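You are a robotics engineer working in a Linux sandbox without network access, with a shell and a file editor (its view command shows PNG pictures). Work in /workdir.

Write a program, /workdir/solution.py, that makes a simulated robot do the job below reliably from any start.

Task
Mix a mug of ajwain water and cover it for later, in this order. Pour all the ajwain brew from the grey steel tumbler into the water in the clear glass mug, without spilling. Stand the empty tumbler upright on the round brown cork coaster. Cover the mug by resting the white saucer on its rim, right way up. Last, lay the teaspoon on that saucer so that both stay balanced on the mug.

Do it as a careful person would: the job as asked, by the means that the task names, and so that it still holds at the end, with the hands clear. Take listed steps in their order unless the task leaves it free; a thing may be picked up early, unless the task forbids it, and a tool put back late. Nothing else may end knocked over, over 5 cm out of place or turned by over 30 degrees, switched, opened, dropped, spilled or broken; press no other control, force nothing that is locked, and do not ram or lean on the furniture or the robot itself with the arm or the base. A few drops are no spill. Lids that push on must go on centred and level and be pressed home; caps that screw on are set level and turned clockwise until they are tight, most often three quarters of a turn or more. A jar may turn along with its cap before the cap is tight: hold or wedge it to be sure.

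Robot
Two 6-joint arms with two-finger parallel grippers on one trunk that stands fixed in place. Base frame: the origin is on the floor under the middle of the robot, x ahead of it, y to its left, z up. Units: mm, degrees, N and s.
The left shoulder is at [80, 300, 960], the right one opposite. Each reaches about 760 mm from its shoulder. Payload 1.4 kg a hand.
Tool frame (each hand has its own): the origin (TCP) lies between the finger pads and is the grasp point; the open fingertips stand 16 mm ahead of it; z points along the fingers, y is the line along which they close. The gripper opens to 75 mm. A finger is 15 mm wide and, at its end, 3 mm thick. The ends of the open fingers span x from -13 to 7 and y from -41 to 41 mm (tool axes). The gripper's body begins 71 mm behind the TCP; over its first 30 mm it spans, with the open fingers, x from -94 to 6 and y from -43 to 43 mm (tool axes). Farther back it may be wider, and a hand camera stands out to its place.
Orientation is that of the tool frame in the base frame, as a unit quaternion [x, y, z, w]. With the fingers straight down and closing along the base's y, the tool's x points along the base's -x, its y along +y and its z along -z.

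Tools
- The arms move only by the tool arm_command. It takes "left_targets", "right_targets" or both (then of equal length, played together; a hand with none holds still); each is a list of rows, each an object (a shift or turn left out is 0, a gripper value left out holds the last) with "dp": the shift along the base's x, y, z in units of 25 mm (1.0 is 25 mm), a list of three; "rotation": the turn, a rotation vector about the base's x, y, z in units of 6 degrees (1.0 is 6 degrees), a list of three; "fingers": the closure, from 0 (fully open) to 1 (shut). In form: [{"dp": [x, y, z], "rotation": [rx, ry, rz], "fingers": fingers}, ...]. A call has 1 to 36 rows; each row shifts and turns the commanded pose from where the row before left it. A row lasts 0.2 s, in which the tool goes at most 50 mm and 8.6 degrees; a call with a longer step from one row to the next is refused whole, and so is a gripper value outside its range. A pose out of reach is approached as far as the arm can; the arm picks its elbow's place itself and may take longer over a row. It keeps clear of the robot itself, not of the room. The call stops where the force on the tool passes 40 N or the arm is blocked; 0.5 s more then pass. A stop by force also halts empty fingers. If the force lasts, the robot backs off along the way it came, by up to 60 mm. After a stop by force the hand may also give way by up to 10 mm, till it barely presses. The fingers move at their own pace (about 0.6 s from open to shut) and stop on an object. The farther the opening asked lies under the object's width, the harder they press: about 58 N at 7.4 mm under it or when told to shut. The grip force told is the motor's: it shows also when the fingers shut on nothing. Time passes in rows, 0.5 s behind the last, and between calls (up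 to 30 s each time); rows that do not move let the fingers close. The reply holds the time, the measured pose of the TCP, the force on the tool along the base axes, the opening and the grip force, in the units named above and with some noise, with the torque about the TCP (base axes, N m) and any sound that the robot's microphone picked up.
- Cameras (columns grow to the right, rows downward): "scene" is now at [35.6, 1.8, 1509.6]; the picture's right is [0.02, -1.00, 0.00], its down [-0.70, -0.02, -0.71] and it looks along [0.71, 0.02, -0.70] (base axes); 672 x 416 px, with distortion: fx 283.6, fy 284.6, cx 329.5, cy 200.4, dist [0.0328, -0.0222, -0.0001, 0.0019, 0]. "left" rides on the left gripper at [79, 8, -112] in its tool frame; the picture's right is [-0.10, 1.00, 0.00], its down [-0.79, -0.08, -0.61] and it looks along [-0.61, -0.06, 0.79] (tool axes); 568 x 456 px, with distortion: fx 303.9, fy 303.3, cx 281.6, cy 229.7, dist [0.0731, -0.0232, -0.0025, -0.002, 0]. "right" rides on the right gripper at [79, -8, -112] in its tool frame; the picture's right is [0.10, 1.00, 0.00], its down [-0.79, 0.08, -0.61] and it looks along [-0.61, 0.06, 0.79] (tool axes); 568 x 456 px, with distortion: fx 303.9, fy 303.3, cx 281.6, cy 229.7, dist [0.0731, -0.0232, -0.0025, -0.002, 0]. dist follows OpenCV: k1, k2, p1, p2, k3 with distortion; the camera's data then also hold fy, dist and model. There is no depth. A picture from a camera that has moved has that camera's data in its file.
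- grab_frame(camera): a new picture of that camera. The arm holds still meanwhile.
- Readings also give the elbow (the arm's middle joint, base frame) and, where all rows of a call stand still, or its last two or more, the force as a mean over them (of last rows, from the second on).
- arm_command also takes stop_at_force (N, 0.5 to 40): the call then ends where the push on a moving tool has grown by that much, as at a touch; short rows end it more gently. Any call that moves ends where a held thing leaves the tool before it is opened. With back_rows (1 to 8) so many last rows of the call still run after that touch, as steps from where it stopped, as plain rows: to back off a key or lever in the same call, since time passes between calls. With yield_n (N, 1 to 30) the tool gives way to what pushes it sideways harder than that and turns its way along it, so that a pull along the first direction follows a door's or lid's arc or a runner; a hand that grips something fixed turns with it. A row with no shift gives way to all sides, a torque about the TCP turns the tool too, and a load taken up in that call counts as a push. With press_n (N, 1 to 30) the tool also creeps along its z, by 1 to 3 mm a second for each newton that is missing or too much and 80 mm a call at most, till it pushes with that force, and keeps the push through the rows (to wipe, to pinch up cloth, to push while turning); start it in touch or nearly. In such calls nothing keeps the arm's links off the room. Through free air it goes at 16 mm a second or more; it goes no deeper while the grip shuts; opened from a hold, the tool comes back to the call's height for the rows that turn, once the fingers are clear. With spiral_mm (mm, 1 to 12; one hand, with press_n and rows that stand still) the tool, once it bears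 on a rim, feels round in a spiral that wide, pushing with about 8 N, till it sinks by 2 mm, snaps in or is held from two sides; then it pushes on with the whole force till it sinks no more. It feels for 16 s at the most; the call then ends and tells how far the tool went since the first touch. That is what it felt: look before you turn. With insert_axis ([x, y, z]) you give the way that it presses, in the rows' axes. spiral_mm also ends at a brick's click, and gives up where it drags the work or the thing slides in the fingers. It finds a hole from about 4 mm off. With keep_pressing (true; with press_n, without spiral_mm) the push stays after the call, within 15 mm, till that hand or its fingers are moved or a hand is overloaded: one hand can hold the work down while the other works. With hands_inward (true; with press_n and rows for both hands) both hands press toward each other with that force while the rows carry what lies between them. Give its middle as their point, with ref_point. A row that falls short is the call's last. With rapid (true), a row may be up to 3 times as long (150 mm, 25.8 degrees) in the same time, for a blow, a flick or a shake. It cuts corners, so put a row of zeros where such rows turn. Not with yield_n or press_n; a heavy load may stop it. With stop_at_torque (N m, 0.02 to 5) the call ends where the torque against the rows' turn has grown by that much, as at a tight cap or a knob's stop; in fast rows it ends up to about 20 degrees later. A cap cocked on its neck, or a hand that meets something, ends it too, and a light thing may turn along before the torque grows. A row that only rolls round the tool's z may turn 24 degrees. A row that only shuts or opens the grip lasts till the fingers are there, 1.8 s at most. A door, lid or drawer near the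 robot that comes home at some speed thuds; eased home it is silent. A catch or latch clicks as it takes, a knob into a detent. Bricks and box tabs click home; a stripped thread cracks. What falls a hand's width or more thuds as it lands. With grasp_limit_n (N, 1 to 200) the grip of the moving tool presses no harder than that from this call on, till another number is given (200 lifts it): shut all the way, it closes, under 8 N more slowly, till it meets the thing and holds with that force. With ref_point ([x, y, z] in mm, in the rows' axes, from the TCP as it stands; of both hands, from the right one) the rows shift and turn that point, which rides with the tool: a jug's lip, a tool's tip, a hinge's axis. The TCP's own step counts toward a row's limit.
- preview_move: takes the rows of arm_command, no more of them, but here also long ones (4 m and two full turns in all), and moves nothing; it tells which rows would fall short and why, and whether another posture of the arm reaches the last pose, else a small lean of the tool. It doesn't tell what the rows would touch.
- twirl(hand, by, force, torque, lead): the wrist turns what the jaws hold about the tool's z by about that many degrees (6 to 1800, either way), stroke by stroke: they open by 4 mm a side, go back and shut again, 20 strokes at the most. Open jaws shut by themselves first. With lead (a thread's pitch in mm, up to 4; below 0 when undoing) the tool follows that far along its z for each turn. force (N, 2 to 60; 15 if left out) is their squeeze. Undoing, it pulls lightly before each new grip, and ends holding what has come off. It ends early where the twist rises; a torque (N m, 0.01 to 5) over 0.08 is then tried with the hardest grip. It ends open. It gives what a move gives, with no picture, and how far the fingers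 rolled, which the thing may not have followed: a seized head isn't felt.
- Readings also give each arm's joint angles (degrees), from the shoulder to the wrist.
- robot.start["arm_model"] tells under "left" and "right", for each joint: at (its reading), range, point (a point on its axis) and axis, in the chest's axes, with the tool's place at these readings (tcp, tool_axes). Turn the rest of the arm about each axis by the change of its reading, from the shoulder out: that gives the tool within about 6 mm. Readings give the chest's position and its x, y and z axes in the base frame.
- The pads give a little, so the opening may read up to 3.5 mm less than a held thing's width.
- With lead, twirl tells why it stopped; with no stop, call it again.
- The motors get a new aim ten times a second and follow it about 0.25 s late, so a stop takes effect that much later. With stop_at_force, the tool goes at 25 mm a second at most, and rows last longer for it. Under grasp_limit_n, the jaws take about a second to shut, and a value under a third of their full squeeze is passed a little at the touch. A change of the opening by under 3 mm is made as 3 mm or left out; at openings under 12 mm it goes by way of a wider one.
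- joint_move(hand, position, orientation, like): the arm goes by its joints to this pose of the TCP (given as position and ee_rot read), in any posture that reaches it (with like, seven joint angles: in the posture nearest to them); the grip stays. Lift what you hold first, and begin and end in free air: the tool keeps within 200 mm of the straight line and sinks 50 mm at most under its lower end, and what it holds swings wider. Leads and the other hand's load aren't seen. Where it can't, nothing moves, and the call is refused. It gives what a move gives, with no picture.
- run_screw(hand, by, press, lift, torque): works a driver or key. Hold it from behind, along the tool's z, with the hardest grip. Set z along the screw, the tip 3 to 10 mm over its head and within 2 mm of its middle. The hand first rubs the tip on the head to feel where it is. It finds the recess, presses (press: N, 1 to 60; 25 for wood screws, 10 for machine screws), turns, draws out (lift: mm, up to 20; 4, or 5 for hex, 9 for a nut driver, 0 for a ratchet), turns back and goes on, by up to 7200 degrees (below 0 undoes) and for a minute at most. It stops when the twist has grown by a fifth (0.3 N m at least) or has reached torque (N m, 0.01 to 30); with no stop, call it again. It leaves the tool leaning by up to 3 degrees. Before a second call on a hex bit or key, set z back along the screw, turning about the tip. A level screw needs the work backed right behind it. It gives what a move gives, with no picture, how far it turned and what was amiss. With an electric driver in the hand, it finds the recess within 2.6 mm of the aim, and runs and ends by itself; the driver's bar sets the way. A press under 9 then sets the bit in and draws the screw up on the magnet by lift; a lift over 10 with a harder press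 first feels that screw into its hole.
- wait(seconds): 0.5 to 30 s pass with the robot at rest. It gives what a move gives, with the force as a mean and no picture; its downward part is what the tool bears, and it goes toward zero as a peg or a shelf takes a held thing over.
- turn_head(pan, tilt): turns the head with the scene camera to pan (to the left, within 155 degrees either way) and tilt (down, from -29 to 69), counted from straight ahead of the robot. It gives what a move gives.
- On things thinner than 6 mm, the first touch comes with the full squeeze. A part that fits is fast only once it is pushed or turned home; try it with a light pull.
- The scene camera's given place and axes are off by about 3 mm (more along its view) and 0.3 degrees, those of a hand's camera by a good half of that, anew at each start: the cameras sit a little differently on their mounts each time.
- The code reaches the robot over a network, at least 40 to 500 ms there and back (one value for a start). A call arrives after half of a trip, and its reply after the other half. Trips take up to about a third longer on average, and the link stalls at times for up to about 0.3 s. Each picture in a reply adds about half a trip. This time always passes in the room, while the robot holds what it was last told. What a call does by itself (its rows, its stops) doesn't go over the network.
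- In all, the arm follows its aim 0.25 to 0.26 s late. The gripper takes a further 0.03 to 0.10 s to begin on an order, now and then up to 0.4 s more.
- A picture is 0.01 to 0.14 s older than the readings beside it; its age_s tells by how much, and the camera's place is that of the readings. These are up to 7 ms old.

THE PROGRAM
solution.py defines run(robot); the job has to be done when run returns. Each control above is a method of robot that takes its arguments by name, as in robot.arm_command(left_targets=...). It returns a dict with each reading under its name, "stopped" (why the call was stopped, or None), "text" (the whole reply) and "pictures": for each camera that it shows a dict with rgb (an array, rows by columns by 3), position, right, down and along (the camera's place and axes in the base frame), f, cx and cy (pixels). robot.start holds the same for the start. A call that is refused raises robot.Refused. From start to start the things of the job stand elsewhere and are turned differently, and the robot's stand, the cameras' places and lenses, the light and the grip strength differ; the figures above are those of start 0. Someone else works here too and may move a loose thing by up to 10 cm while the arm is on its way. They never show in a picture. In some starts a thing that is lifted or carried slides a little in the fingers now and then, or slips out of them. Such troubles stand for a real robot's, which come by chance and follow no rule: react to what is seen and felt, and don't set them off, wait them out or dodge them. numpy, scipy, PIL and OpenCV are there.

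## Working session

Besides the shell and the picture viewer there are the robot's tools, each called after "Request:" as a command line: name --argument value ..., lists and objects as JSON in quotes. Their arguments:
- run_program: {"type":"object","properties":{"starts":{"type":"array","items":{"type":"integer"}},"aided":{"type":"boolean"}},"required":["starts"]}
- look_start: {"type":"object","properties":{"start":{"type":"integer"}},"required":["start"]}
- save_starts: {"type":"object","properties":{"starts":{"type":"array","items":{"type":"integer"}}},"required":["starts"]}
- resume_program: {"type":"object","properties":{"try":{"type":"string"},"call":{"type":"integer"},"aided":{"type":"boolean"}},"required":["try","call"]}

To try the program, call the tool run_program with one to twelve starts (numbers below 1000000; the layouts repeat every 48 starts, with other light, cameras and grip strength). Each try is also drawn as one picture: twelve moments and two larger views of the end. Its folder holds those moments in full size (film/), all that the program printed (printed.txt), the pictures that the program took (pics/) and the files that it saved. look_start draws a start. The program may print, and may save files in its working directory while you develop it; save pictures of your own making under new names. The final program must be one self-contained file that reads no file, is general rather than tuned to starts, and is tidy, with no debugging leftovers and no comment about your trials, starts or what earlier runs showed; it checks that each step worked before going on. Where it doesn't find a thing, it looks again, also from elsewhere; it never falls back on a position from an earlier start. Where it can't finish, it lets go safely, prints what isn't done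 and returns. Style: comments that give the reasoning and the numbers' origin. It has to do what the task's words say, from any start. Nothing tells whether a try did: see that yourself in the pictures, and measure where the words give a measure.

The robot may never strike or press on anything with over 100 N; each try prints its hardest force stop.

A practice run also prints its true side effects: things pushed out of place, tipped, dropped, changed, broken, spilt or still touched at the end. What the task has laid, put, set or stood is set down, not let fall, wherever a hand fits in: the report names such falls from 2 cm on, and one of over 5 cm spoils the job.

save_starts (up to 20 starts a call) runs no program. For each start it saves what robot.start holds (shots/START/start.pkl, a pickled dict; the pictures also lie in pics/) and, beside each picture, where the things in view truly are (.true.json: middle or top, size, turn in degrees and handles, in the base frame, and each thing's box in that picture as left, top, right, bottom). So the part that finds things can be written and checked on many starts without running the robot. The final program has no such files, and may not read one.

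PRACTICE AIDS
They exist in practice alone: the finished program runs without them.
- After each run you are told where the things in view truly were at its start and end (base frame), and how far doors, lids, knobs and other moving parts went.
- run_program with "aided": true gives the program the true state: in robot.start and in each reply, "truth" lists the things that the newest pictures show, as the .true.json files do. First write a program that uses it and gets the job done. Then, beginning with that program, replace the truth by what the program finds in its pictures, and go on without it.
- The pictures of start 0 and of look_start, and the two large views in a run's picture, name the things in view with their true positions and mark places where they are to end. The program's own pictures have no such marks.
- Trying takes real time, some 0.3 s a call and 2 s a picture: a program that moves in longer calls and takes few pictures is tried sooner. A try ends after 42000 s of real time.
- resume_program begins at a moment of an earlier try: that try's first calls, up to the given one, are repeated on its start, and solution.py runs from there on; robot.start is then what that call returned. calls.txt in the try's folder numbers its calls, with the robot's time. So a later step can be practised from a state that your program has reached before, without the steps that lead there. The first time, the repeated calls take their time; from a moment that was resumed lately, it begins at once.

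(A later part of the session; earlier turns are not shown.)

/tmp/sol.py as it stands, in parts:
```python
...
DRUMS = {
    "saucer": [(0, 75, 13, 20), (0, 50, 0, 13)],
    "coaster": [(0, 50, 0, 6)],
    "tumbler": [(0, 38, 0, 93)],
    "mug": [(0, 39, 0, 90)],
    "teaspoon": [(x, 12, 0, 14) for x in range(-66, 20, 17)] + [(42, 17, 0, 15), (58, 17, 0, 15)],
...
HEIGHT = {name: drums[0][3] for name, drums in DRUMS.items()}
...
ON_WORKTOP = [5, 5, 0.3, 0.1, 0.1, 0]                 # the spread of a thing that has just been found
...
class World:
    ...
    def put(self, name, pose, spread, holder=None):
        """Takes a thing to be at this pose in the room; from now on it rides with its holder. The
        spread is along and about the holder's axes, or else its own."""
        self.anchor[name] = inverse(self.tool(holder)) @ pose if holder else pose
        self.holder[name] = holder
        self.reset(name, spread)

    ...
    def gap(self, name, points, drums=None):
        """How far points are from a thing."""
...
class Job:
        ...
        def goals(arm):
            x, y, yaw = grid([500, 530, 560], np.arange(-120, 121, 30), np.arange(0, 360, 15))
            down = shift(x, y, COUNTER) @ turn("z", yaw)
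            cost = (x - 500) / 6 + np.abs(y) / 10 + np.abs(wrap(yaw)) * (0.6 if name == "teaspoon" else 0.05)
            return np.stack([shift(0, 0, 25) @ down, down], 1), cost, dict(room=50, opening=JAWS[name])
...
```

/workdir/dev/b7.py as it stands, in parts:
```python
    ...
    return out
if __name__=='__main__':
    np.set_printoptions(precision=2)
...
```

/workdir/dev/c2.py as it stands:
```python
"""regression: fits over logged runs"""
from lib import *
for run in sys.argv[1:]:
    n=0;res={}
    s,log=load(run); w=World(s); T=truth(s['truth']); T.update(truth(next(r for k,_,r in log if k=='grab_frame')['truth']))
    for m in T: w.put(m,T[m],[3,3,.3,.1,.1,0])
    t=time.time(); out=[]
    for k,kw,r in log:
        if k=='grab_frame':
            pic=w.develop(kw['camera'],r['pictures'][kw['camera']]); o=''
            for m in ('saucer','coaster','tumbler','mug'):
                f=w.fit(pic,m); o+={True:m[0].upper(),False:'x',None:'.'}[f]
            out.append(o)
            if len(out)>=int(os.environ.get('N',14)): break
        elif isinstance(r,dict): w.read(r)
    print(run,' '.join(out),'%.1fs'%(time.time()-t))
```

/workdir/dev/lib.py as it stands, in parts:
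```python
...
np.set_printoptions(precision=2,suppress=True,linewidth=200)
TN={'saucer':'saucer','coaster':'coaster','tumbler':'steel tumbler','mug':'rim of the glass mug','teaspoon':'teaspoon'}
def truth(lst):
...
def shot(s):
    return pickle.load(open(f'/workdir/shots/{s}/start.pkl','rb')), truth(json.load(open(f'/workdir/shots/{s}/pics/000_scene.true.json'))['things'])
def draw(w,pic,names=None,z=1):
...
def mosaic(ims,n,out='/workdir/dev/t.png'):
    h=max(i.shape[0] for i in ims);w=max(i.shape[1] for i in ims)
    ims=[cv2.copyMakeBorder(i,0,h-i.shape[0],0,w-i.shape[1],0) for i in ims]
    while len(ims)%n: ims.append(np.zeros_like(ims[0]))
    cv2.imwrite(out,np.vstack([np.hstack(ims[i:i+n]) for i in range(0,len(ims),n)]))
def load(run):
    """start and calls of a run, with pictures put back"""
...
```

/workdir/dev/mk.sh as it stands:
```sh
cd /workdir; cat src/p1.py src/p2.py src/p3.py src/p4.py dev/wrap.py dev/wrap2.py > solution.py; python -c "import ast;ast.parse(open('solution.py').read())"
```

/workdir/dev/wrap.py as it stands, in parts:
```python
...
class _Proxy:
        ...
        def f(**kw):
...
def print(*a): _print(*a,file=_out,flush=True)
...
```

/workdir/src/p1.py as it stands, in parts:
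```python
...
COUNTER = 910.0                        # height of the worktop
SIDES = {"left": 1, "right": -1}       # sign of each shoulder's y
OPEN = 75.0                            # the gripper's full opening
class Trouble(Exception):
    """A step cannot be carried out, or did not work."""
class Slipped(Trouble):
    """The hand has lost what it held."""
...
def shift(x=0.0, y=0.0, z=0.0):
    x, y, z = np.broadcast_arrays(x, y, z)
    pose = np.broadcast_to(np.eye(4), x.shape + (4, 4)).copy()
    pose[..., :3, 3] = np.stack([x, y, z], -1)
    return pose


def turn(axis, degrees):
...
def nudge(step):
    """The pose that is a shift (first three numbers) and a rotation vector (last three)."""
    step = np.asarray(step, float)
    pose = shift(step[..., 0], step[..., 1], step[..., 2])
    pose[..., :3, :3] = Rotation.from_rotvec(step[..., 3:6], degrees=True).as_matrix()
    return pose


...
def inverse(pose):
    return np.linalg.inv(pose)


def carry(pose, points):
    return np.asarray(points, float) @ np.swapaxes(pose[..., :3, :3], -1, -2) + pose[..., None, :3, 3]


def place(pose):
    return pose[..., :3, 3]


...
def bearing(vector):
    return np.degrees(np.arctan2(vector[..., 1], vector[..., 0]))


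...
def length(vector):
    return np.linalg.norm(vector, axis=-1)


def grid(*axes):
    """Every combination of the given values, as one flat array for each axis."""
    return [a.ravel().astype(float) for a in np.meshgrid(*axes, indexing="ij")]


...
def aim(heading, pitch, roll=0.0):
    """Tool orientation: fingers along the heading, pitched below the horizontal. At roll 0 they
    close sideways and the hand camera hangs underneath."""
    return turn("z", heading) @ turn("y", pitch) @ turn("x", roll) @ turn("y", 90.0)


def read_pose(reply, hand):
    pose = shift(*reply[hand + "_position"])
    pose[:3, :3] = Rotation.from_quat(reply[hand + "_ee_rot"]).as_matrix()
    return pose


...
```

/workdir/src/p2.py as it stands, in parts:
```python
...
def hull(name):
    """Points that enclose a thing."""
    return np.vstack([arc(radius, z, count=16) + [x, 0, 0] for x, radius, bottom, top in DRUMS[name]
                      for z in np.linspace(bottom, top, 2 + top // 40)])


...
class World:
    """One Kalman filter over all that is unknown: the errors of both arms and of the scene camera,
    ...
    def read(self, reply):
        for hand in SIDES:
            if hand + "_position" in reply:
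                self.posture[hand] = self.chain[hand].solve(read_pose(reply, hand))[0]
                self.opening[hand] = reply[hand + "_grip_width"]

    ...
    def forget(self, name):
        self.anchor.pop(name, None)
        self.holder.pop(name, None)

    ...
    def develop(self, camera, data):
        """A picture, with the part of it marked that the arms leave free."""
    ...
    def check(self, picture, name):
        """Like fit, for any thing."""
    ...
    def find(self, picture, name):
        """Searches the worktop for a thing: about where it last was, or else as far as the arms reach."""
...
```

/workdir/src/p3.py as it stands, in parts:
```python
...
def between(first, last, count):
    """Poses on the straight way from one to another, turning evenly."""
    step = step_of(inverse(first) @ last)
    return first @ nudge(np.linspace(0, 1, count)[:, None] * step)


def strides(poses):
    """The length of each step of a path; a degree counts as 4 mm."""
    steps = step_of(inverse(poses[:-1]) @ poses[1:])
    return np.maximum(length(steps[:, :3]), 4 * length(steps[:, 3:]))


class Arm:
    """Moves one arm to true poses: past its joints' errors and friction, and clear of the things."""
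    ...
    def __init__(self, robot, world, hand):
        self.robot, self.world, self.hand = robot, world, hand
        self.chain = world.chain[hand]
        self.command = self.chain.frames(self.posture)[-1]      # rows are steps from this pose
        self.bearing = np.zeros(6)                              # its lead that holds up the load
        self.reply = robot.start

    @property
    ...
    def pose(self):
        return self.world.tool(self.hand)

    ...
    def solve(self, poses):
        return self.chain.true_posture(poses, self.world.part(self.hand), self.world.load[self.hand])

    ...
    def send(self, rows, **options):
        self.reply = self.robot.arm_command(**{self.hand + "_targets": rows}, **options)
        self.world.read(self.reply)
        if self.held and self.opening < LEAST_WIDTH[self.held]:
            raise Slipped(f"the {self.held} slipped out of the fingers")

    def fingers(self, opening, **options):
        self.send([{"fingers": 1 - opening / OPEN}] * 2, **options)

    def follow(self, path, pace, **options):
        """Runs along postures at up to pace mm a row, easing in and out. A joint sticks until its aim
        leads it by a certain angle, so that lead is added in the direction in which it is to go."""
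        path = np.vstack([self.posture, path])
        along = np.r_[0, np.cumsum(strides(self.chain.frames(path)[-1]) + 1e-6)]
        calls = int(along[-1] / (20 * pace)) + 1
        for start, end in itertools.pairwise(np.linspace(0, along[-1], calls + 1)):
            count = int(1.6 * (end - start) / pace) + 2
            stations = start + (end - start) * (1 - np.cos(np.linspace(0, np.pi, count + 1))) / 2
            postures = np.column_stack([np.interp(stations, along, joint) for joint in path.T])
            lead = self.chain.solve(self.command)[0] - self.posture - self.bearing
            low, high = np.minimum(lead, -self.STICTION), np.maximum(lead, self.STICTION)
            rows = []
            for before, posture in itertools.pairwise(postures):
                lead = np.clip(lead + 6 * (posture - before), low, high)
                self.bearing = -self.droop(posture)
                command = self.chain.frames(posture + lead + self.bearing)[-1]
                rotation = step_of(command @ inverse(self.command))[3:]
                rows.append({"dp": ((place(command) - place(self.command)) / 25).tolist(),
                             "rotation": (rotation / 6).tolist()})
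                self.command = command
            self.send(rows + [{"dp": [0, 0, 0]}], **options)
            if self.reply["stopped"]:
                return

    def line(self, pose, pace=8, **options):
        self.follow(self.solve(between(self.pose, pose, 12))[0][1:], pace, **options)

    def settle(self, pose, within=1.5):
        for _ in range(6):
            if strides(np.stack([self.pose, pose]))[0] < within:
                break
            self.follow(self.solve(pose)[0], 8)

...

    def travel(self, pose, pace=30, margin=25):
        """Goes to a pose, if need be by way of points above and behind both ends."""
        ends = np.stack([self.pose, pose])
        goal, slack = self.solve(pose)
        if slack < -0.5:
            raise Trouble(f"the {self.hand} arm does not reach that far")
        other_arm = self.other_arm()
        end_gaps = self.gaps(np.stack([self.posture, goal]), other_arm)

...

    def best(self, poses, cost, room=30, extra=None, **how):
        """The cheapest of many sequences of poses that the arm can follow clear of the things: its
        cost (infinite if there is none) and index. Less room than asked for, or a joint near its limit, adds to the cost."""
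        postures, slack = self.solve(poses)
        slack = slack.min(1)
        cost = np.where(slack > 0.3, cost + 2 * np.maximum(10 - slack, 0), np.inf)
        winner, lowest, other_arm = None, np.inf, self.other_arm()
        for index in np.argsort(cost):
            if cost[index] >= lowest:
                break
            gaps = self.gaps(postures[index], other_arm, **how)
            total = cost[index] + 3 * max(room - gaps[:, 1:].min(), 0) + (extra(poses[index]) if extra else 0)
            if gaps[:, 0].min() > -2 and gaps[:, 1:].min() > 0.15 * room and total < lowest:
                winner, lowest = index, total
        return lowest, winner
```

```bash
cd /workdir/dev; python c2.py 007_start4 007_start13 009 011; cd ..; python - <<'E'
def sub(f,a,b,n=1):
    s=open(f).read(); assert s.count(a)==1,(f,a,s.count(a)); open(f,'w').write(s.replace(a,b))
p3='src/p3.py'
s=open(p3).read()
a=s.index("    def travel("); b=s.index("    def best(")
s=s[:a]+'''    def travel(self, pose, pace=30):
        """Goes to a pose, if need be by way of points above and behind both ends."""
        ends = np.stack([self.pose, pose])
        goal, slack = self.solve(pose)
        if slack < -3:
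            raise Trouble(f"the {self.hand} arm does not reach that far")
        other_arm = self.other_arm()
        end_gaps = self.gaps(np.stack([self.posture, goal]), other_arm)

        def leg(first, last, margin):
            """The postures between two poses, or None if the way is not clear."""
            count = int(strides(np.stack([first, last]))[0] / 15) + 2
            postures, slack = self.solve(between(first, last, count))
            if not self.held:                        # only what is held must stay level
                postures, slack = np.linspace(postures[0], postures[-1], count), slack[[0, -1]]
            # Close to its ends a way may be as tight as they are.
            away = length(place(self.poses(postures))[:, None] - place(ends))
            need = np.minimum(margin, (end_gaps + 0.01 * margin * away[..., None] - 2).min(1))
            return postures if slack.min() > -4 and (self.gaps(postures, other_arm) > need).all() else None

        def detour(pair):
            return strides(np.stack([ends[0], pair[0][0], pair[1][0], ends[1]])).sum()

        back, up = grid([0, 50, 110, 200], [0, 40, 90, 140, 190])
        for margin in (25, 12, 3):
            ways = []
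            for end in ends:
                heading = np.radians(self.heading(end))
                vias = shift(-back * np.cos(heading), -back * np.sin(heading), up) @ end
                ways.append([(via, postures) for via in vias if (postures := leg(end, via, margin)) is not None])
            for (first, out), (last, back_in) in sorted(itertools.product(*ways), key=detour):
                across = leg(first, last, margin)
                if across is not None:
                    return self.follow(np.vstack([out, across, back_in[::-1]]), pace)
        raise Trouble(f"no free way for the {self.hand} arm")

    def best(self, poses, cost, room=30, extra=None, **how):
        """The cheapest of many sequences of poses that the arm can follow clear of the things: its cost
        (infinite if there is none) and index. Too little room, or a joint near its limit, adds to the cost."""
        postures, slack = self.solve(poses)
        slack = slack.min(1)
        cost = np.where(slack > 0.3, cost + 2 * np.maximum(10 - slack, 0) + 0.1 * np.maximum(40 - slack, 0), np.inf)
        winner, lowest, other_arm = None, np.inf, self.other_arm()
        for index in np.argsort(cost):
            if cost[index] >= lowest:
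                break
            gaps = self.gaps(postures[index], other_arm, **how)
            total = cost[index] + 3 * max(room - gaps[:, 1:].min(), 0) + (extra(poses[index]) if extra else 0)
            if gaps[:, 0].min() > -2 and gaps[:, 1:].min() > 0.15 * room and total < lowest:
                winner, lowest = index, total
        return lowest, winner
'''
open(p3,'w').write(s)
sub(p3,"        path = np.vstack([self.posture, path])\n","        path = np.vstack([self.posture, np.clip(path, self.chain.low, self.chain.high)])\n")
sub(p3,'''        self.reply = self.robot.arm_command(**{self.hand + "_targets": rows}, **options)
        self.world.read(self.reply)
        if self.held and self.opening < LEAST_WIDTH[self.held]:
            raise Slipped(f"the {self.held} slipped out of the fingers")
''','''        reply = self.robot.arm_command(**{self.hand + "_targets": rows}, **options)
        self.world.read(reply)
        if reply["stopped"]:                         # the rest of the rows was not played
            self.command, self.bearing = read_pose(reply, self.hand), np.zeros(6)
        if self.held and self.opening < LEAST_WIDTH[self.held]:
            raise Slipped(f"the {self.held} slipped out of the fingers")
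        if reply["stopped"]:
            raise Trouble(f"the {self.hand} arm was stopped ({reply['stopped']})")
''')
sub(p3,'''            self.send(rows + [{"dp": [0, 0, 0]}], **options)
            if self.reply["stopped"]:
                return
''','''            self.send(rows + [{"dp": [0, 0, 0]}])
''')
sub(p3,"def follow(self, path, pace, **options):","def follow(self, path, pace):")
sub(p3,'''    def line(self, pose, pace=8, **options):
        self.follow(self.solve(between(self.pose, pose, 12))[0][1:], pace, **options)''','''    def line(self, pose, pace=8):
        self.follow(self.solve(between(self.pose, pose, 12))[0][1:], pace)''')
sub(p3,"        self.reply = robot.start\n","")
E
cat > src/p4.py <<'E'


# ---------------------------------------------------------------- how things are held and moved

WEIGHT = {"tumbler": 1.4, "saucer": 1.7, "teaspoon": 0.2}
EMPTY_TUMBLER = 0.8
SQUEEZE = {"tumbler": 30, "saucer": 50, "teaspoon": 40}
JAWS = {"tumbler": OPEN, "saucer": 22, "teaspoon": 30}       # opening on the way in and out
LEAST_WIDTH = {"tumbler": 50, "saucer": 0.6, "teaspoon": 0.6}
MOST_WIDTH = {"tumbler": 72, "saucer": 10, "teaspoon": 14}
# To where the fingers withdraw and from where they come in, in the tool frame. The hand comes to the
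# teaspoon steeper than it grips, so that its camera looks down on it.
WITHDRAW = {"tumbler": shift(14, 0, -61), "saucer": shift(0, 0, -45), "teaspoon": shift(-30, 0, -35)}
APPROACH = dict(WITHDRAW, teaspoon=WITHDRAW["teaspoon"] @ turn("y", 22))
# How far a thing may shift and swivel in the fingers, along and about the tool's axes.
IN_HAND = {"tumbler": [3, 1, 3, 1.5, 3, 1.5], "saucer": [3, 1.5, 3, 5, 3, 2], "teaspoon": [0] * 6}
SET_DOWN = [4, 4, 1, 1, 1, 0]                                # the spread of a thing just let go
RELAY = 60                                                   # the cost of setting a thing down for a new grip
TRIES = 8


def grips(name):
    """Ways to hold a thing: the tool's poses in the thing's frame, each with how poor it is."""
    if name == "tumbler":
        # From the side, with its axis 10 mm beyond the TCP so that the fingers pass behind the lip. A
        # flatter hand reaches farther, but must grip higher to keep its camera off the worktop.
        return zip(shift([-10, -11, -13], 0, [46, 61, 68]) @ aim(0, np.array([25.0, 18, 14])), [0, 15, 40])
    if name == "saucer":
        # By the rim, along its slope, the lower fingertip just over the worktop.
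        return zip(shift(-73, 0, 20) @ aim(0, 28, np.array([90.0, -90])), [0, 0])
    # By the edges of the handle, from behind or from over the bowl, the fingertips on the worktop.
    x, heading, pitch = grid([-50, -30, -10, 8], [0, 180], [39, 50, 70])
    tips = 16 * np.sin(np.radians(pitch)) + 7 * np.cos(np.radians(pitch))
    return zip(shift(x, 0, tips) @ aim(heading, pitch), np.abs(x + 5) / 4 + np.abs(pitch - 50) / 5)


def at(pose):
    """The upright pose at the same place."""
    return shift(*place(pose))


TILTS = np.array([0.0, 13, 25, 35, 45, 53, 60, 68, 75, 83, 90, 98, 106])


def pouring(height):
    """The tumbler's poses over the mug, as it tips toward x about its lip. The lip sinks and comes in
    as the wall below it swings clear; it stays short of the middle, as the stream runs forward."""
    inward = np.interp(TILTS, [0, 45, 75], [-50, -20, -12])
    over = np.interp(TILTS, [0, 25, 45, 60, 75], [100, 75, 28, 8, 0])
    return shift(inward, 0, 90 + height + over) @ turn("y", TILTS) @ shift(-37, 0, -93)


class Job:
    def __init__(self, robot):
        self.robot, self.world = robot, World(robot.start)
        self.arms = {hand: Arm(robot, self.world, hand) for hand in SIDES}
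        self.weight = dict(WEIGHT)

    # ------------------------------------------------------------ looking

    def look(self, camera, sought=()):
        """Takes a picture and follows every known thing in it; tells which were seen. It searches for the
        sought things, and in the wide view of the head for all that are not where they were."""
        world = self.world
        picture = world.develop(camera, self.robot.grab_frame(camera=camera)["pictures"][camera])
        seen = {name: world.check(picture, name) for name in DRUMS if name in world.anchor}
        for name in DRUMS:
            missed = name in sought and not seen.get(name) or camera == "scene" and seen.get(name) is False
            if missed and not world.holder.get(name):
                seen[name] = world.find(picture, name)
        return seen

    def park(self, *arms):
        """Takes empty hands out of the way and out of the head's view."""
        for arm in arms or self.arms.values():
            home = shift(220, 480 * SIDES[arm.hand], 1050) @ aim(48 * SIDES[arm.hand], 75)
            if not arm.held and length(place(arm.pose) - place(home)) > 40:
                arm.travel(home)

    def other(self, arm):
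        return next(other for other in self.arms.values() if other is not arm)

    def search(self, *names):
        """Finds things anywhere: with the head, turned several ways, and then with the hand cameras."""
        missing = list(names)

        def done(camera):
            seen = self.look(camera, missing)
            missing[:] = [name for name in missing if not seen[name]]
            return not missing

        self.park()
        for pan, tilt in ((0, 48), (22, 44), (-22, 44), (0, 62)):
            self.robot.turn_head(pan=pan, tilt=tilt)
            if done("scene"):
                break
            for name in missing:
                self.world.forget(name)
        self.robot.turn_head(pan=0, tilt=48)
        for arm in self.arms.values():
            for heading, pitch in itertools.product((-10, -45, 15), (60, 80)):
                if missing and not arm.held:         # from high enough to pass over whatever is not yet found
                    arm.travel(shift(*arm.chain.base) @ turn("z", heading * SIDES[arm.hand])
                               @ shift(900 - 7 * pitch, 0, 330 - 2.5 * pitch) @ aim(0, pitch))
                    done(arm.hand)
            self.park(arm)
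        if missing:
            raise Trouble("cannot find the " + " and the ".join(missing))

    def in_place(self, name, arm):
        """Looks for a thing that the arm is about to work on. Tells whether it still is where it was."""
        before = place(self.world.pose(name))
        seen = [self.look(camera, [name])[name] for camera in (arm.hand, "scene")]
        if not any(seen):                            # the arm is in the way: the other hand takes a look
            helper = self.other(arm)
            for pitch in (40, 65):
                if not any(seen) and self.view(helper, name, pitch, distance=220):
                    seen.append(self.look(helper.hand, [name])[name])
            self.park(helper)
        if not any(seen):
            arm.travel(shift(*arm.chain.base) @ turn("z", 25 * SIDES[arm.hand]) @ shift(330, 0, 130)
                       @ turn("z", -arm.heading(arm.pose)) @ inverse(at(arm.pose)) @ arm.pose, 20)
            self.search(name)
        return any(seen) and length(place(self.world.pose(name)) - before) < 8

    def view(self, arm, name, pitch, roll=0, distance=130):
        """Points the fingers, and so the hand camera, at a thing from some way off, if there is room."""
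        world = self.world
        target = at(world.pose(name)) @ shift(0, 0, HEIGHT[name])
        swing, steeper, less, farther = grid([-45, -30, -15, 0, 15, 30, 45], [-25, -15, -8, 0, 10, 20],
                                             [0, 0.5] if roll else [0], [0, 40, 80, 130, 200, 280])
        poses = target @ aim(arm.heading(target) + swing, pitch + steeper, roll * (1 - less))
        poses = poses @ shift(0, 0, -distance - farther)
        cost = np.abs(swing) / 2 + np.abs(steeper) + 60 * less + farther / 5
        cost[place(poses)[:, 2] < COUNTER + 70] = np.inf
        points, other_arm = carry(world.pose(name), hull(name)[::3]), arm.other_arm()

        def hidden(pose):
            sight = np.linspace(points, place(pose[0] @ world.seat[arm.hand]), 20)[1:]
            blocked = other_arm.query(sight, distance_upper_bound=30)[0] < 20
            for other in set(world.anchor) - {name}:
                blocked |= world.gap(other, sight) < -2
            return 200 * blocked.any(0).mean()

        index = arm.best(poses[:, None], cost, room=60, extra=hidden)[1]
        if index is not None:
            arm.travel(poses[index])
        return index is not None

    def survey(self):
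        """Finds the things; some views of them in different postures then tell each arm's errors."""
        for arm in self.arms.values():               # a hand may begin below the worktop's edge
            if place(arm.pose)[2] < 1000:
                arm.line(shift(0, 0, 1030 - place(arm.pose)[2]) @ arm.pose, 25)
        self.search(*DRUMS)
        for arm in self.arms.values():
            far_first = sorted(("saucer", "coaster", "tumbler", "mug"),
                               key=lambda name: -length(place(self.world.pose(name)) - arm.chain.base))
            for name, pitch, roll in zip(far_first, (35, 45, 45, 60), (0, 70, -70, 0)):
                if self.view(arm, name, pitch, roll) and not self.look(arm.hand)[name]:
                    self.look("scene")
            self.park(arm)
            self.look("scene")

    # ------------------------------------------------------------ goals
    # A set of goals is a function of the arm. It gives many sequences of the thing's poses, the cost of
    # each, and how they are to be tested for room.

    def over_mug(self, arm):
        mug = at(self.world.pose("mug"))
        swing, spin, sense, height = grid(np.arange(-60, 61, 10), [50, 60, 70, 80, 90, 100], [1, -1], [16, 24, 34, 46])
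        toward = arm.heading(mug) + swing - sense * spin
        poses = (mug @ turn("z", toward))[:, None] @ pouring(height[:, None]) @ turn("z", sense * spin)[:, None]
        # Tipping away from the robot keeps the tumbler off what stands behind the mug.
        cost = height - 16 + np.abs(swing) / 6 + np.abs(spin - 80) / 3 + 25 * np.maximum(-np.cos(np.radians(toward)), 0)
        cost += 12 * (sense == SIDES[arm.hand])        # from its own side the arm hides less
        return poses, cost, dict(room=12, opening=66)

    def on_coaster(self, arm):
        coaster = at(self.world.pose("coaster"))
        swing, short = grid(np.arange(-60, 61, 6), [0, 4, 8, 12, 16, 20, 24])
        down = coaster @ turn("z", arm.heading(coaster)) @ shift(-short, 0, 6) @ turn("z", swing)
        cost = np.abs(swing) / 6 + short * (2 + short / 4)
        return np.stack([down @ shift(-60, 0, 15), down], 1), cost, dict(room=20, opening=OPEN, skip=["coaster"])

    def on_mug(self, arm):
        mug = at(self.world.pose("mug"))
        swing = np.arange(-90.0, 91, 5)
        down = mug @ turn("z", arm.heading(mug) + swing) @ shift(0, 0, 89)
        return np.stack([down @ shift(-10, 0, 25), down], 1), np.abs(swing) / 6, dict(room=6, opening=10, skip=["mug"])

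    def on_saucer(self, arm):
        saucer = at(self.world.pose("saucer"))
        yaw, short, tip = grid(np.arange(0, 360, 10), [0, 8, 16, 24], [-8, -4, 0, 5, 10, 15])
        down = saucer @ turn("z", arm.heading(saucer)) @ shift(-short) @ turn("z", yaw) @ shift(-8) @ turn("y", tip)
        # Down until the handle's end or the bowl's underside meets the dish.
        feet = carry(down, [[-72, 0, 1], [-45, 0, 4], [48, 0, 0], [66, 0, 5]]) - place(saucer)
        dish = np.interp(length(feet[..., :2]), [30, 75, 76], [5, 19, -50])
        drop = feet[..., 2] - dish
        down = shift(0, 0, 1 - drop.min(1)) @ down
        cost = short * 1.5 + np.abs(tip - 5) * 1.5
        return np.stack([shift(0, 0, 22) @ down, down], 1), cost, dict(room=10, opening=20, skip=["saucer", "mug"])

    def aside(self, name, taker=None, grip=None):
        """Goals on the worktop between the arms, from where the taker can pick the thing with that grip."""
        x, y, yaw = grid([500, 530, 560], np.arange(-210, 211, 30), np.arange(0, 360, 15))
        down = shift(x, y, COUNTER) @ turn("z", yaw)
        cost = (x - 500) / 10 + np.abs(y) / 15
        if taker:
            alike = 1 if name == "teaspoon" else 24  # a round thing is the same whichever way it is turned
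            cost += np.repeat([self.plan_pick(taker, name, grip, pose)[0] for pose in down[::alike]], alike)
        return lambda arm: (np.stack([shift(0, 0, 25) @ down, down], 1), cost, dict(room=40, opening=JAWS[name]))

    # ------------------------------------------------------------ planning

    def plan_pick(self, arm, name, grip, pose):
        """The cost of taking a thing from a pose with this grip, and the best tool pose for it."""
        swing = np.zeros(1) if name == "teaspoon" else np.arange(-90.0, 91, 5)
        facing = bearing(pose[:3, 0]) if name == "teaspoon" else arm.heading(pose)
        tools = at(pose) @ turn("z", facing + swing) @ grip
        cost, index = arm.best(np.stack([tools @ APPROACH[name], tools], 1), np.abs(swing) / 6,
                               opening=JAWS[name], skip=[name])
        return cost, None if index is None else tools[index]

    def plan_goal(self, arm, name, grip, goals):
        """The cost of the best of the goals with this grip, and that goal."""
        poses, costs, how = goals(arm)
        cost, index = arm.best(poses @ grip, costs, grip=(name, inverse(grip)), **how)
        return cost, None if index is None else poses[index]

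    def holds(self, name, goals):
        """Each arm and grip with the cost of taking the thing to the goals with it, the best first."""
        options = [(poor + self.plan_goal(arm, name, grip, goals)[0], arm, grip)
                   for arm in self.arms.values() for grip, poor in grips(name)]
        return sorted(options, key=lambda option: option[0])

    def choose(self, name, holds, later=None):
        """The best of these holds when the cost of getting it, and of a later goal, is counted in."""
        holder = self.world.holder[name]
        best = np.inf, None, None
        for cost, arm, grip in holds:
            if cost < best[0]:
                cost += self.plan_pick(arm, name, grip, self.world.pose(name))[0]
                if later:
                    cost += min(self.plan_goal(arm, name, grip, later)[0], RELAY)
                if cost < best[0]:
                    best = cost, arm, grip
        return best

    def fetch(self, name, goals, later=None):
        """Gets a thing into a hand that can take it to the goals, if need be by setting it down for a
        new grip. Gives that arm and the best goal."""
        for _ in range(TRIES):
            holder = self.arms.get(self.world.holder[name])

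            def plan(goals, later=None):
                if holder:
                    cost, goal = self.plan_goal(holder, name, inverse(self.world.grip(name)), goals)
                    return cost, holder, goal
                return self.choose(name, self.holds(name, goals), later)

            ideal, *hold = self.holds(name, goals)[0]
            cost, arm, way = plan(goals, later)
            relayed = False
            if np.isfinite(ideal) and cost > ideal + RELAY * (2 if later and not holder else 1):
                relay = plan(self.aside(name, *hold))
                relayed = relay[0] + ideal + RELAY < cost
                if relayed:
                    cost, arm, way = relay
            print("fetch", name, cost, ideal, relayed)
            if not np.isfinite(cost):
                raise Trouble(f"neither arm can take the {name} to its place")
            if not holder:
                self.pick(arm, name, way)
            elif relayed:
                self.hover(arm, way)
                self.set_down(arm, way[-1])
            else:
                return arm, way
        raise Trouble(f"could not get hold of the {name}")

    # ------------------------------------------------------------ handling

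    def pick(self, arm, name, grip):
        """Takes a thing. Gives up, with the hand clear, if it has been moved or the grip fails."""
        world = self.world
        self.park(self.other(arm))
        arm.fingers(JAWS[name])
        self.view(arm, name, 60 if name == "teaspoon" else 45, -0.6 * bearing(grip[2, :2] * [-1, 1]))
        if not self.in_place(name, arm):
            return
        tool = self.plan_pick(arm, name, grip, world.pose(name))[1]
        if tool is None:
            return
        relative = inverse(world.pose(name)) @ tool
        arm.travel(tool @ APPROACH[name])
        if not self.in_place(name, arm):
            return
        tool = world.pose(name) @ relative
        arm.settle(tool @ APPROACH[name], 4)
        arm.line(tool)
        arm.settle(tool, 2)
        arm.fingers(0, grasp_limit_n=SQUEEZE[name])
        if not LEAST_WIDTH[name] < arm.opening < MOST_WIDTH[name]:
            return self.let_go(arm, name)
        world.put(name, arm.pose @ inverse(grip), IN_HAND[name], arm.hand)
        world.load[arm.hand] = self.weight[name]
        arm.line(shift(0, 0, 30) @ arm.pose)
        self.check_grip(arm)

    def check_grip(self, arm):
        """Looks how the held thing sits in the fingers now."""
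        name = arm.held
        self.world.put(name, self.world.pose(name), IN_HAND[name], arm.hand)
        return self.look(arm.hand)[name]

    def tool_for(self, arm, poses):
        """Where the tool must be for the held thing to have these poses."""
        return poses @ inverse(self.world.grip(arm.held))

    def hover(self, arm, goal):
        arm.travel(self.tool_for(arm, goal[0]), 20)
        self.check_grip(arm)

    def bring(self, name, goals, base, later=None):
        """Carries a thing to the start of one of the goals at another thing. Gives the arm and that goal."""
        for _ in range(TRIES):
            arm, goal = self.fetch(name, goals, later)
            before = place(self.world.pose(base))
            self.hover(arm, goal)
            if self.in_place(base, arm):
                return arm, shift(*place(self.world.pose(base)) - before) @ goal
        raise Trouble(f"the {base} is never where it was")

    def let_go(self, arm, name):
        arm.fingers(JAWS[name])
        arm.line(arm.pose @ WITHDRAW[name])

    def set_down(self, arm, pose):
        """Lowers the held thing until it rests, lets go and withdraws."""
        name, tool = arm.held, self.tool_for(arm, pose)
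        arm.line(shift(0, 0, 8) @ tool)
        arm.settle(shift(0, 0, 8) @ tool, 2)
        arm.line(shift(0, 0, -2) @ tool, 4)
        self.world.load[arm.hand] = 0.0
        arm.follow(arm.posture, 4)                   # the arm stops bearing the weight
        self.world.put(name, pose, SET_DOWN)
        self.let_go(arm, name)

    # ------------------------------------------------------------ the steps

    def pour(self):
        arm, goal = self.bring("tumbler", self.over_mug, "mug", self.on_coaster)
        tools = self.tool_for(arm, goal)
        arm.follow(arm.solve(tools[:4])[0], 14)
        arm.settle(tools[3], 3)
        for first in (4, 7, 10):
            self.world.load[arm.hand] = np.interp(TILTS[first + 2], [60, 95], [WEIGHT["tumbler"], EMPTY_TUMBLER])
            arm.follow(arm.solve(tools[first:first + 3])[0], 5)
        self.robot.wait(seconds=3)
        self.weight["tumbler"] = EMPTY_TUMBLER
        arm.follow(arm.solve(tools[::-1])[0], 16)
        self.check_grip(arm)

    def put_on(self, name, goals, base):
        arm, goal = self.bring(name, goals, base)
        self.set_down(arm, goal[-1])
        self.park()
        self.look("scene")


def run(robot):
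    job = Job(robot)
    job.survey()
    job.pour()
    job.put_on("tumbler", job.on_coaster, "coaster")
    job.put_on("saucer", job.on_mug, "mug")
    job.put_on("teaspoon", job.on_saucer, "saucer")
E
cat > dev/sim.py <<'E'
"""offline: perfect arms, no pictures; exercises the planning on the saved layouts"""
import lib; from lib import *
import traceback
class Fake:
    class Refused(Exception): pass
    def __init__(s,start): s.start=start; s.cmd={h:read_pose(start,h) for h in SIDES}; s.w={h:75. for h in SIDES}; s.rows=0; s.calls=0; s.want=None
    def rep(s):
        r={'stopped':None}
        for h in SIDES: r[h+'_position']=place(s.cmd[h]); r[h+'_ee_rot']=Rotation.from_matrix(s.cmd[h][:3,:3]).as_quat(); r[h+'_grip_width']=s.w[h]
        return r
    def arm_command(s,left_targets=None,right_targets=None,**k):
        h='left' if left_targets else 'right'; rows=left_targets or right_targets; assert len(rows)<=36,len(rows); s.calls+=1; s.rows+=len(rows)
        for row in rows:
            dp=25*np.array(row.get('dp',[0,0,0])); ro=6*np.array(row.get('rotation',[0,0,0])); assert length(dp)<50 and length(ro)<8.6,(dp,ro)
            p=place(s.cmd[h])+dp; s.cmd[h]=nudge(np.r_[0,0,0,ro])@s.cmd[h]; s.cmd[h][:3,3]=p
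            if 'fingers' in row: s.w[h]=75*(1-row['fingers']) or {'tumbler':64.5,'saucer':3,'teaspoon':6}[s.want]
        return s.rep()
    def wait(s,**k): return s.rep()
    def turn_head(s,**k): return s.rep()
Arm.STICTION=Arm.STICTION*0; Arm.SOFTNESS=Arm.SOFTNESS*0
_pick=Job.pick; _hover=Job.hover
def go(seed,move=None):
    d,T=shot(seed); f=Fake(d); out=[]
    if move: move(T)
    def look(self,camera,sought=()):
        for name in sought:
            if name not in self.world.anchor: self.world.put(name,T[name],ON_WORKTOP)
        return {n:True for n in DRUMS}
    Job.look=look
    def pick(self,arm,name,grip):
        f.want=name; g=np.argmin([abs(g-grip).sum() for g,_ in grips(name)]); out.append('%s:%s%d'%(name[:3],arm.hand[0].upper(),g)); return _pick(self,arm,name,grip)
    Job.pick=pick
    lib.print=lambda *a: out.append('%.0f%s'%(a[2],'r' if a[4] else '')) if a[0]=='fetch' else out.append(' '.join(map(str,a)))
    t=time.time()
    try: run(f)
    except Exception as e: out.append('FAIL '+repr(e)+' @'+'>'.join(fr.name for fr in traceback.extract_tb(e.__traceback__)[2:]))
    print(seed,'%.0fs'%(time.time()-t),f.rows//5,' '.join(out),flush=True)
if __name__=='__main__':
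    for s in eval(sys.argv[1]): go(s)
E
cat > dev/simall.sh <<'E'
cd /workdir/dev; export OMP_NUM_THREADS=1; python sim.py "$1[0::2]" > /tmp/a.txt & sleep 2; python sim.py "$1[1::2]" > /tmp/b.txt; wait; cat /tmp/a.txt /tmp/b.txt | sort -n | cut -c1-250
E
sh dev/simall.sh "range(48)"
```

```text
0 13s 201 52 tum:L2 11 0 4 sau:R0 1 9 tea:R21 3
1 16s 215 20 tum:R0 13 5 2 sau:R0 1 58 tea:L21 43
2 17s 207 14 tum:L0 13 0 2 sau:R0 1 15 tea:L12 10
3 9s 200 23 tum:L0 21 0 2 sau:L1 1 31 tea:R0 16
4 8s 204 24 tum:L0 23 0 2 sau:R1 1 21 tea:R6 10
5 10s 197 14 tum:L0 13 0 2 sau:R0 1 5 tea:R15 1
6 8s 208 65 tum:R2 11 14 2 sau:R1 1 17 tea:R21 9
7 9s 197 15 tum:R0 13 2 5 sau:R0 1 20 tea:R6 10
8 13s 197 13 tum:L0 13 0 3 sau:R0 1 33 tea:R3 0
9 8s 218 21 tum:L0 21 0 2 sau:R0 1 12 tea:R6 2
10 10s 198 14 tum:L0 13 0 3 sau:R1 1 5 tea:R15 0
11 8s 214 14 tum:L0 13 1 2 sau:R1 1 12 tea:L6 3
12 9s 201 14 tum:L0 13 1 2 sau:R1 1 6 tea:R15 1
13 7s 205 32 tum:R1 11 4 2 sau:R0 1 49 tea:R21 31
14 17s 257 74 tum:R0 14 2r 13r tum:R0 13r 202 tum:R2 162 8 sau:R0 1 17 tea:R21 10
15 10s 205 13 tum:L0 13 0 3 sau:R0 1 4 tea:R15 0
16 9s 198 13 tum:L0 13 0 2 sau:R1 1 15 tea:R0 0
17 10s 200 15 tum:L0 13 0 2 sau:R0 1 7 tea:R21 0
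18 8s 200 27 tum:L1 11 0 4 sau:R1 1 23 tea:R21 17
19 7s 215 61 tum:L2 20 0 2 sau:R1 1 37 tea:R0 22
20 9s 205 27 tum:L1 11 0 2 sau:R1 1 4 tea:R15 1
21 8s 201 13 tum:L0 13 0 2 sau:R1 1 10 tea:L6 0
22 2s 68 inf FAIL Trouble('neither arm can take the tumbler to its place') @pour>bring>fetch
23 9s 181 27 tum:L1 11 0 2 sau:R0 1 inf FAIL Trouble('neither arm can take the teaspoon to its place') @put_on>bring>fetch
24 2s 66 inf FAIL Trouble('neither arm can take the tumbler to its place') @pour>bring>fetch
25 6s 117 73 tum:R0 13 inf FAIL Trouble('neither arm can take the tumbler to its place') @put_on>bring>fetch
26 8s 202 17 tum:L0 16 0 2 sau:R0 1 21 tea:R6 10
27 9s 193 13 tum:L0 13 0 2 sau:R1 1 11 tea:R6 2
28 10s 181 15 tum:L0 13 1 2 sau:L0 1 inf FAIL Trouble('neither arm can take the teaspoon to its place') @put_on>bring>fetch
29 9s 191 14 tum:L0 13 0 2 sau:R0 1 4 tea:R16 1
30 6s 108 73 tum:L0 13 inf FAIL Trouble('neither arm can take the tumbler to its place') @put_on>bring>fetch
31 17s 152 77 tum:R0 13 0r 12r tum:R0 13r 46r tum:R0 inf FAIL Trouble('neither arm can take the tumbler to its place') @put_on>bring>fetch
32 8s 216 27 tum:L1 11 0 3 sau:R0 1 43 tea:R21 18
33 7s 203 32 tum:L1 15 0 2 sau:R0 1 85 tea:R0 70
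34 18s 237 73 tum:L0 13 11r 225 tum:L2 183 4 sau:R0 1 22 tea:R15 3
35 8s 207 27 tum:L1 11 0 2 sau:R0 1 30 tea:L0 16
36 14s 201 28 tum:L0 14 13 2 sau:R1 1 7 tea:R21 2
37 12s 205 34 tum:L1 11 5 2 sau:R1 1 7 tea:R15 2
38 12s 196 15 tum:L0 14 0 4 sau:R0 1 6 tea:R15 0
39 13s 200 14 tum:L0 13 0 2 sau:R1 1 4 tea:R15 0
40 13s 115 73 tum:R0 13 inf FAIL Trouble('neither arm can take the tumbler to its place') @put_on>bring>fetch
41 12s 198 14 tum:L0 14 0 2 sau:R1 1 11 tea:R6 2
42 12s 206 15 tum:L0 13 0 2 sau:R1 1 4 tea:R12 1
43 14s 187 17 tum:L0 13 2 2 sau:R0 1 2 tea:R16 0
44 8s 220 18 tum:R0 13 5 2 sau:L0 1 8 tea:R15 2
45 12s 214 29 tum:L1 11 2 2 sau:R0 1 8 tea:L21 0
46 12s 190 61 tum:R1 11 36 2 sau:R0 1 4 tea:R13 1
47 7s 207 59 tum:L2 17 0 2 sau:R1 1 36 tea:R0 21Traceback (most recent call last):
  File "/workdir/dev/c2.py", line 5, in <module>
    s,log=load(run); w=World(s); T=truth(s['truth']); T.update(truth(next(r for k,_,r in log if k=='grab_frame')['truth']))
                                                                     ~~~~^^^^^^^^^^^^^^^^^^^^^^^^^^^^^^^^^^^^^^^
StopIteration
```

```bash
cd /workdir/dev; cat > c3.py <<'E'
from lib import *
import matplotlib; matplotlib.use('Agg'); import matplotlib.pyplot as plt
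S=eval(sys.argv[1]); n=4; fig,ax=plt.subplots((len(S)+n-1)//n,n,figsize=(16,3.4*((len(S)+n-1)//n)))
for s,a in zip(S,ax.ravel()):
    d,T=shot(s); w=World(d); t=''
    for k,c in zip(DRUMS,'gybrk'):
        for x,r,_,_ in DRUMS[k]:
            p=place(T[k]@shift(x)); a.add_patch(plt.Circle((-p[1],p[0]),r,fill=False,color=c))
        t+='%s %d/%d '%(k[:3],*[length((place(T[k])-w.chain[h].base)[:2]) for h in SIDES])
    th={t['name']:t for t in json.load(open(f'/workdir/shots/{s}/pics/000_scene.true.json'))['things']}
    h=th['glass mug']['handles'][0]; a.plot(-h[1],h[0],'r.')
    for hh in SIDES:
        b=w.chain[hh].base; a.add_patch(plt.Circle((-b[1],b[0]),755,fill=False,color='c',ls=':')); a.plot([-b[1],-place(T['coaster'])[1]],[b[0],place(T['coaster'])[0]],'c:',lw=.5)
    a.set_xlim(-400,400);a.set_ylim(300,850);a.set_aspect(1);a.set_title('%d %s'%(s,t),fontsize=7)
plt.tight_layout();plt.savefig('t.png',dpi=90)
E
python c3.py "[22,24,25,30,31,40,14,34,23,28,33,1]"
```

```text
Traceback (most recent call last):
  File "/workdir/dev/c3.py", line 2, in <module>
    import matplotlib; matplotlib.use('Agg'); import matplotlib.pyplot as plt
    ^^^^^^^^^^^^^^^^^
ModuleNotFoundError: No module named 'matplotlib'
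```

```bash
cd /workdir/dev; cat > c3.py <<'E'
from lib import *
S=eval(sys.argv[1]); ims=[]
for s in S:
    d,T=shot(s); w=World(d); t=''; im=np.full((300,420,3),255,np.uint8); P=lambda p:(int(210-p[1]*.55),int(300-(p[0]-320)*.55))
    for j,(k,c) in enumerate(zip(DRUMS,[(0,150,0),(0,140,255),(255,0,0),(0,0,255),(0,0,0)])):
        for x,r,_,_ in DRUMS[k][:1 if k=='saucer' else 9]: cv2.circle(im,P(place(T[k]@shift(x))),int(r*.55),c,1,16)
        cv2.putText(im,'%s %d/%d '%(k[:3],*[length((place(T[k])-w.chain[h].base)[:2]) for h in SIDES]),(35+125*(j%3),12+14*(j//3)),0,.42,c,1,16)
    th={t['name']:t for t in json.load(open(f'/workdir/shots/{s}/pics/000_scene.true.json'))['things']}
    cv2.circle(im,P(th['glass mug']['handles'][0]),4,(0,0,255),-1)
    for hh in SIDES:
        b=w.chain[hh].base; cv2.line(im,P(b),P(place(T['coaster'])),(200,200,0),1,16)
    cv2.putText(im,str(s),(2,18),0,.6,(0,0,0),2); cv2.rectangle(im,(0,0),(419,299),(0,0,0)); ims.append(im)
mosaic(ims,4)
E
python c3.py "[22,24,25,30,31,40,14,34,23,28,33,1]"
```

```text
(no output)
```

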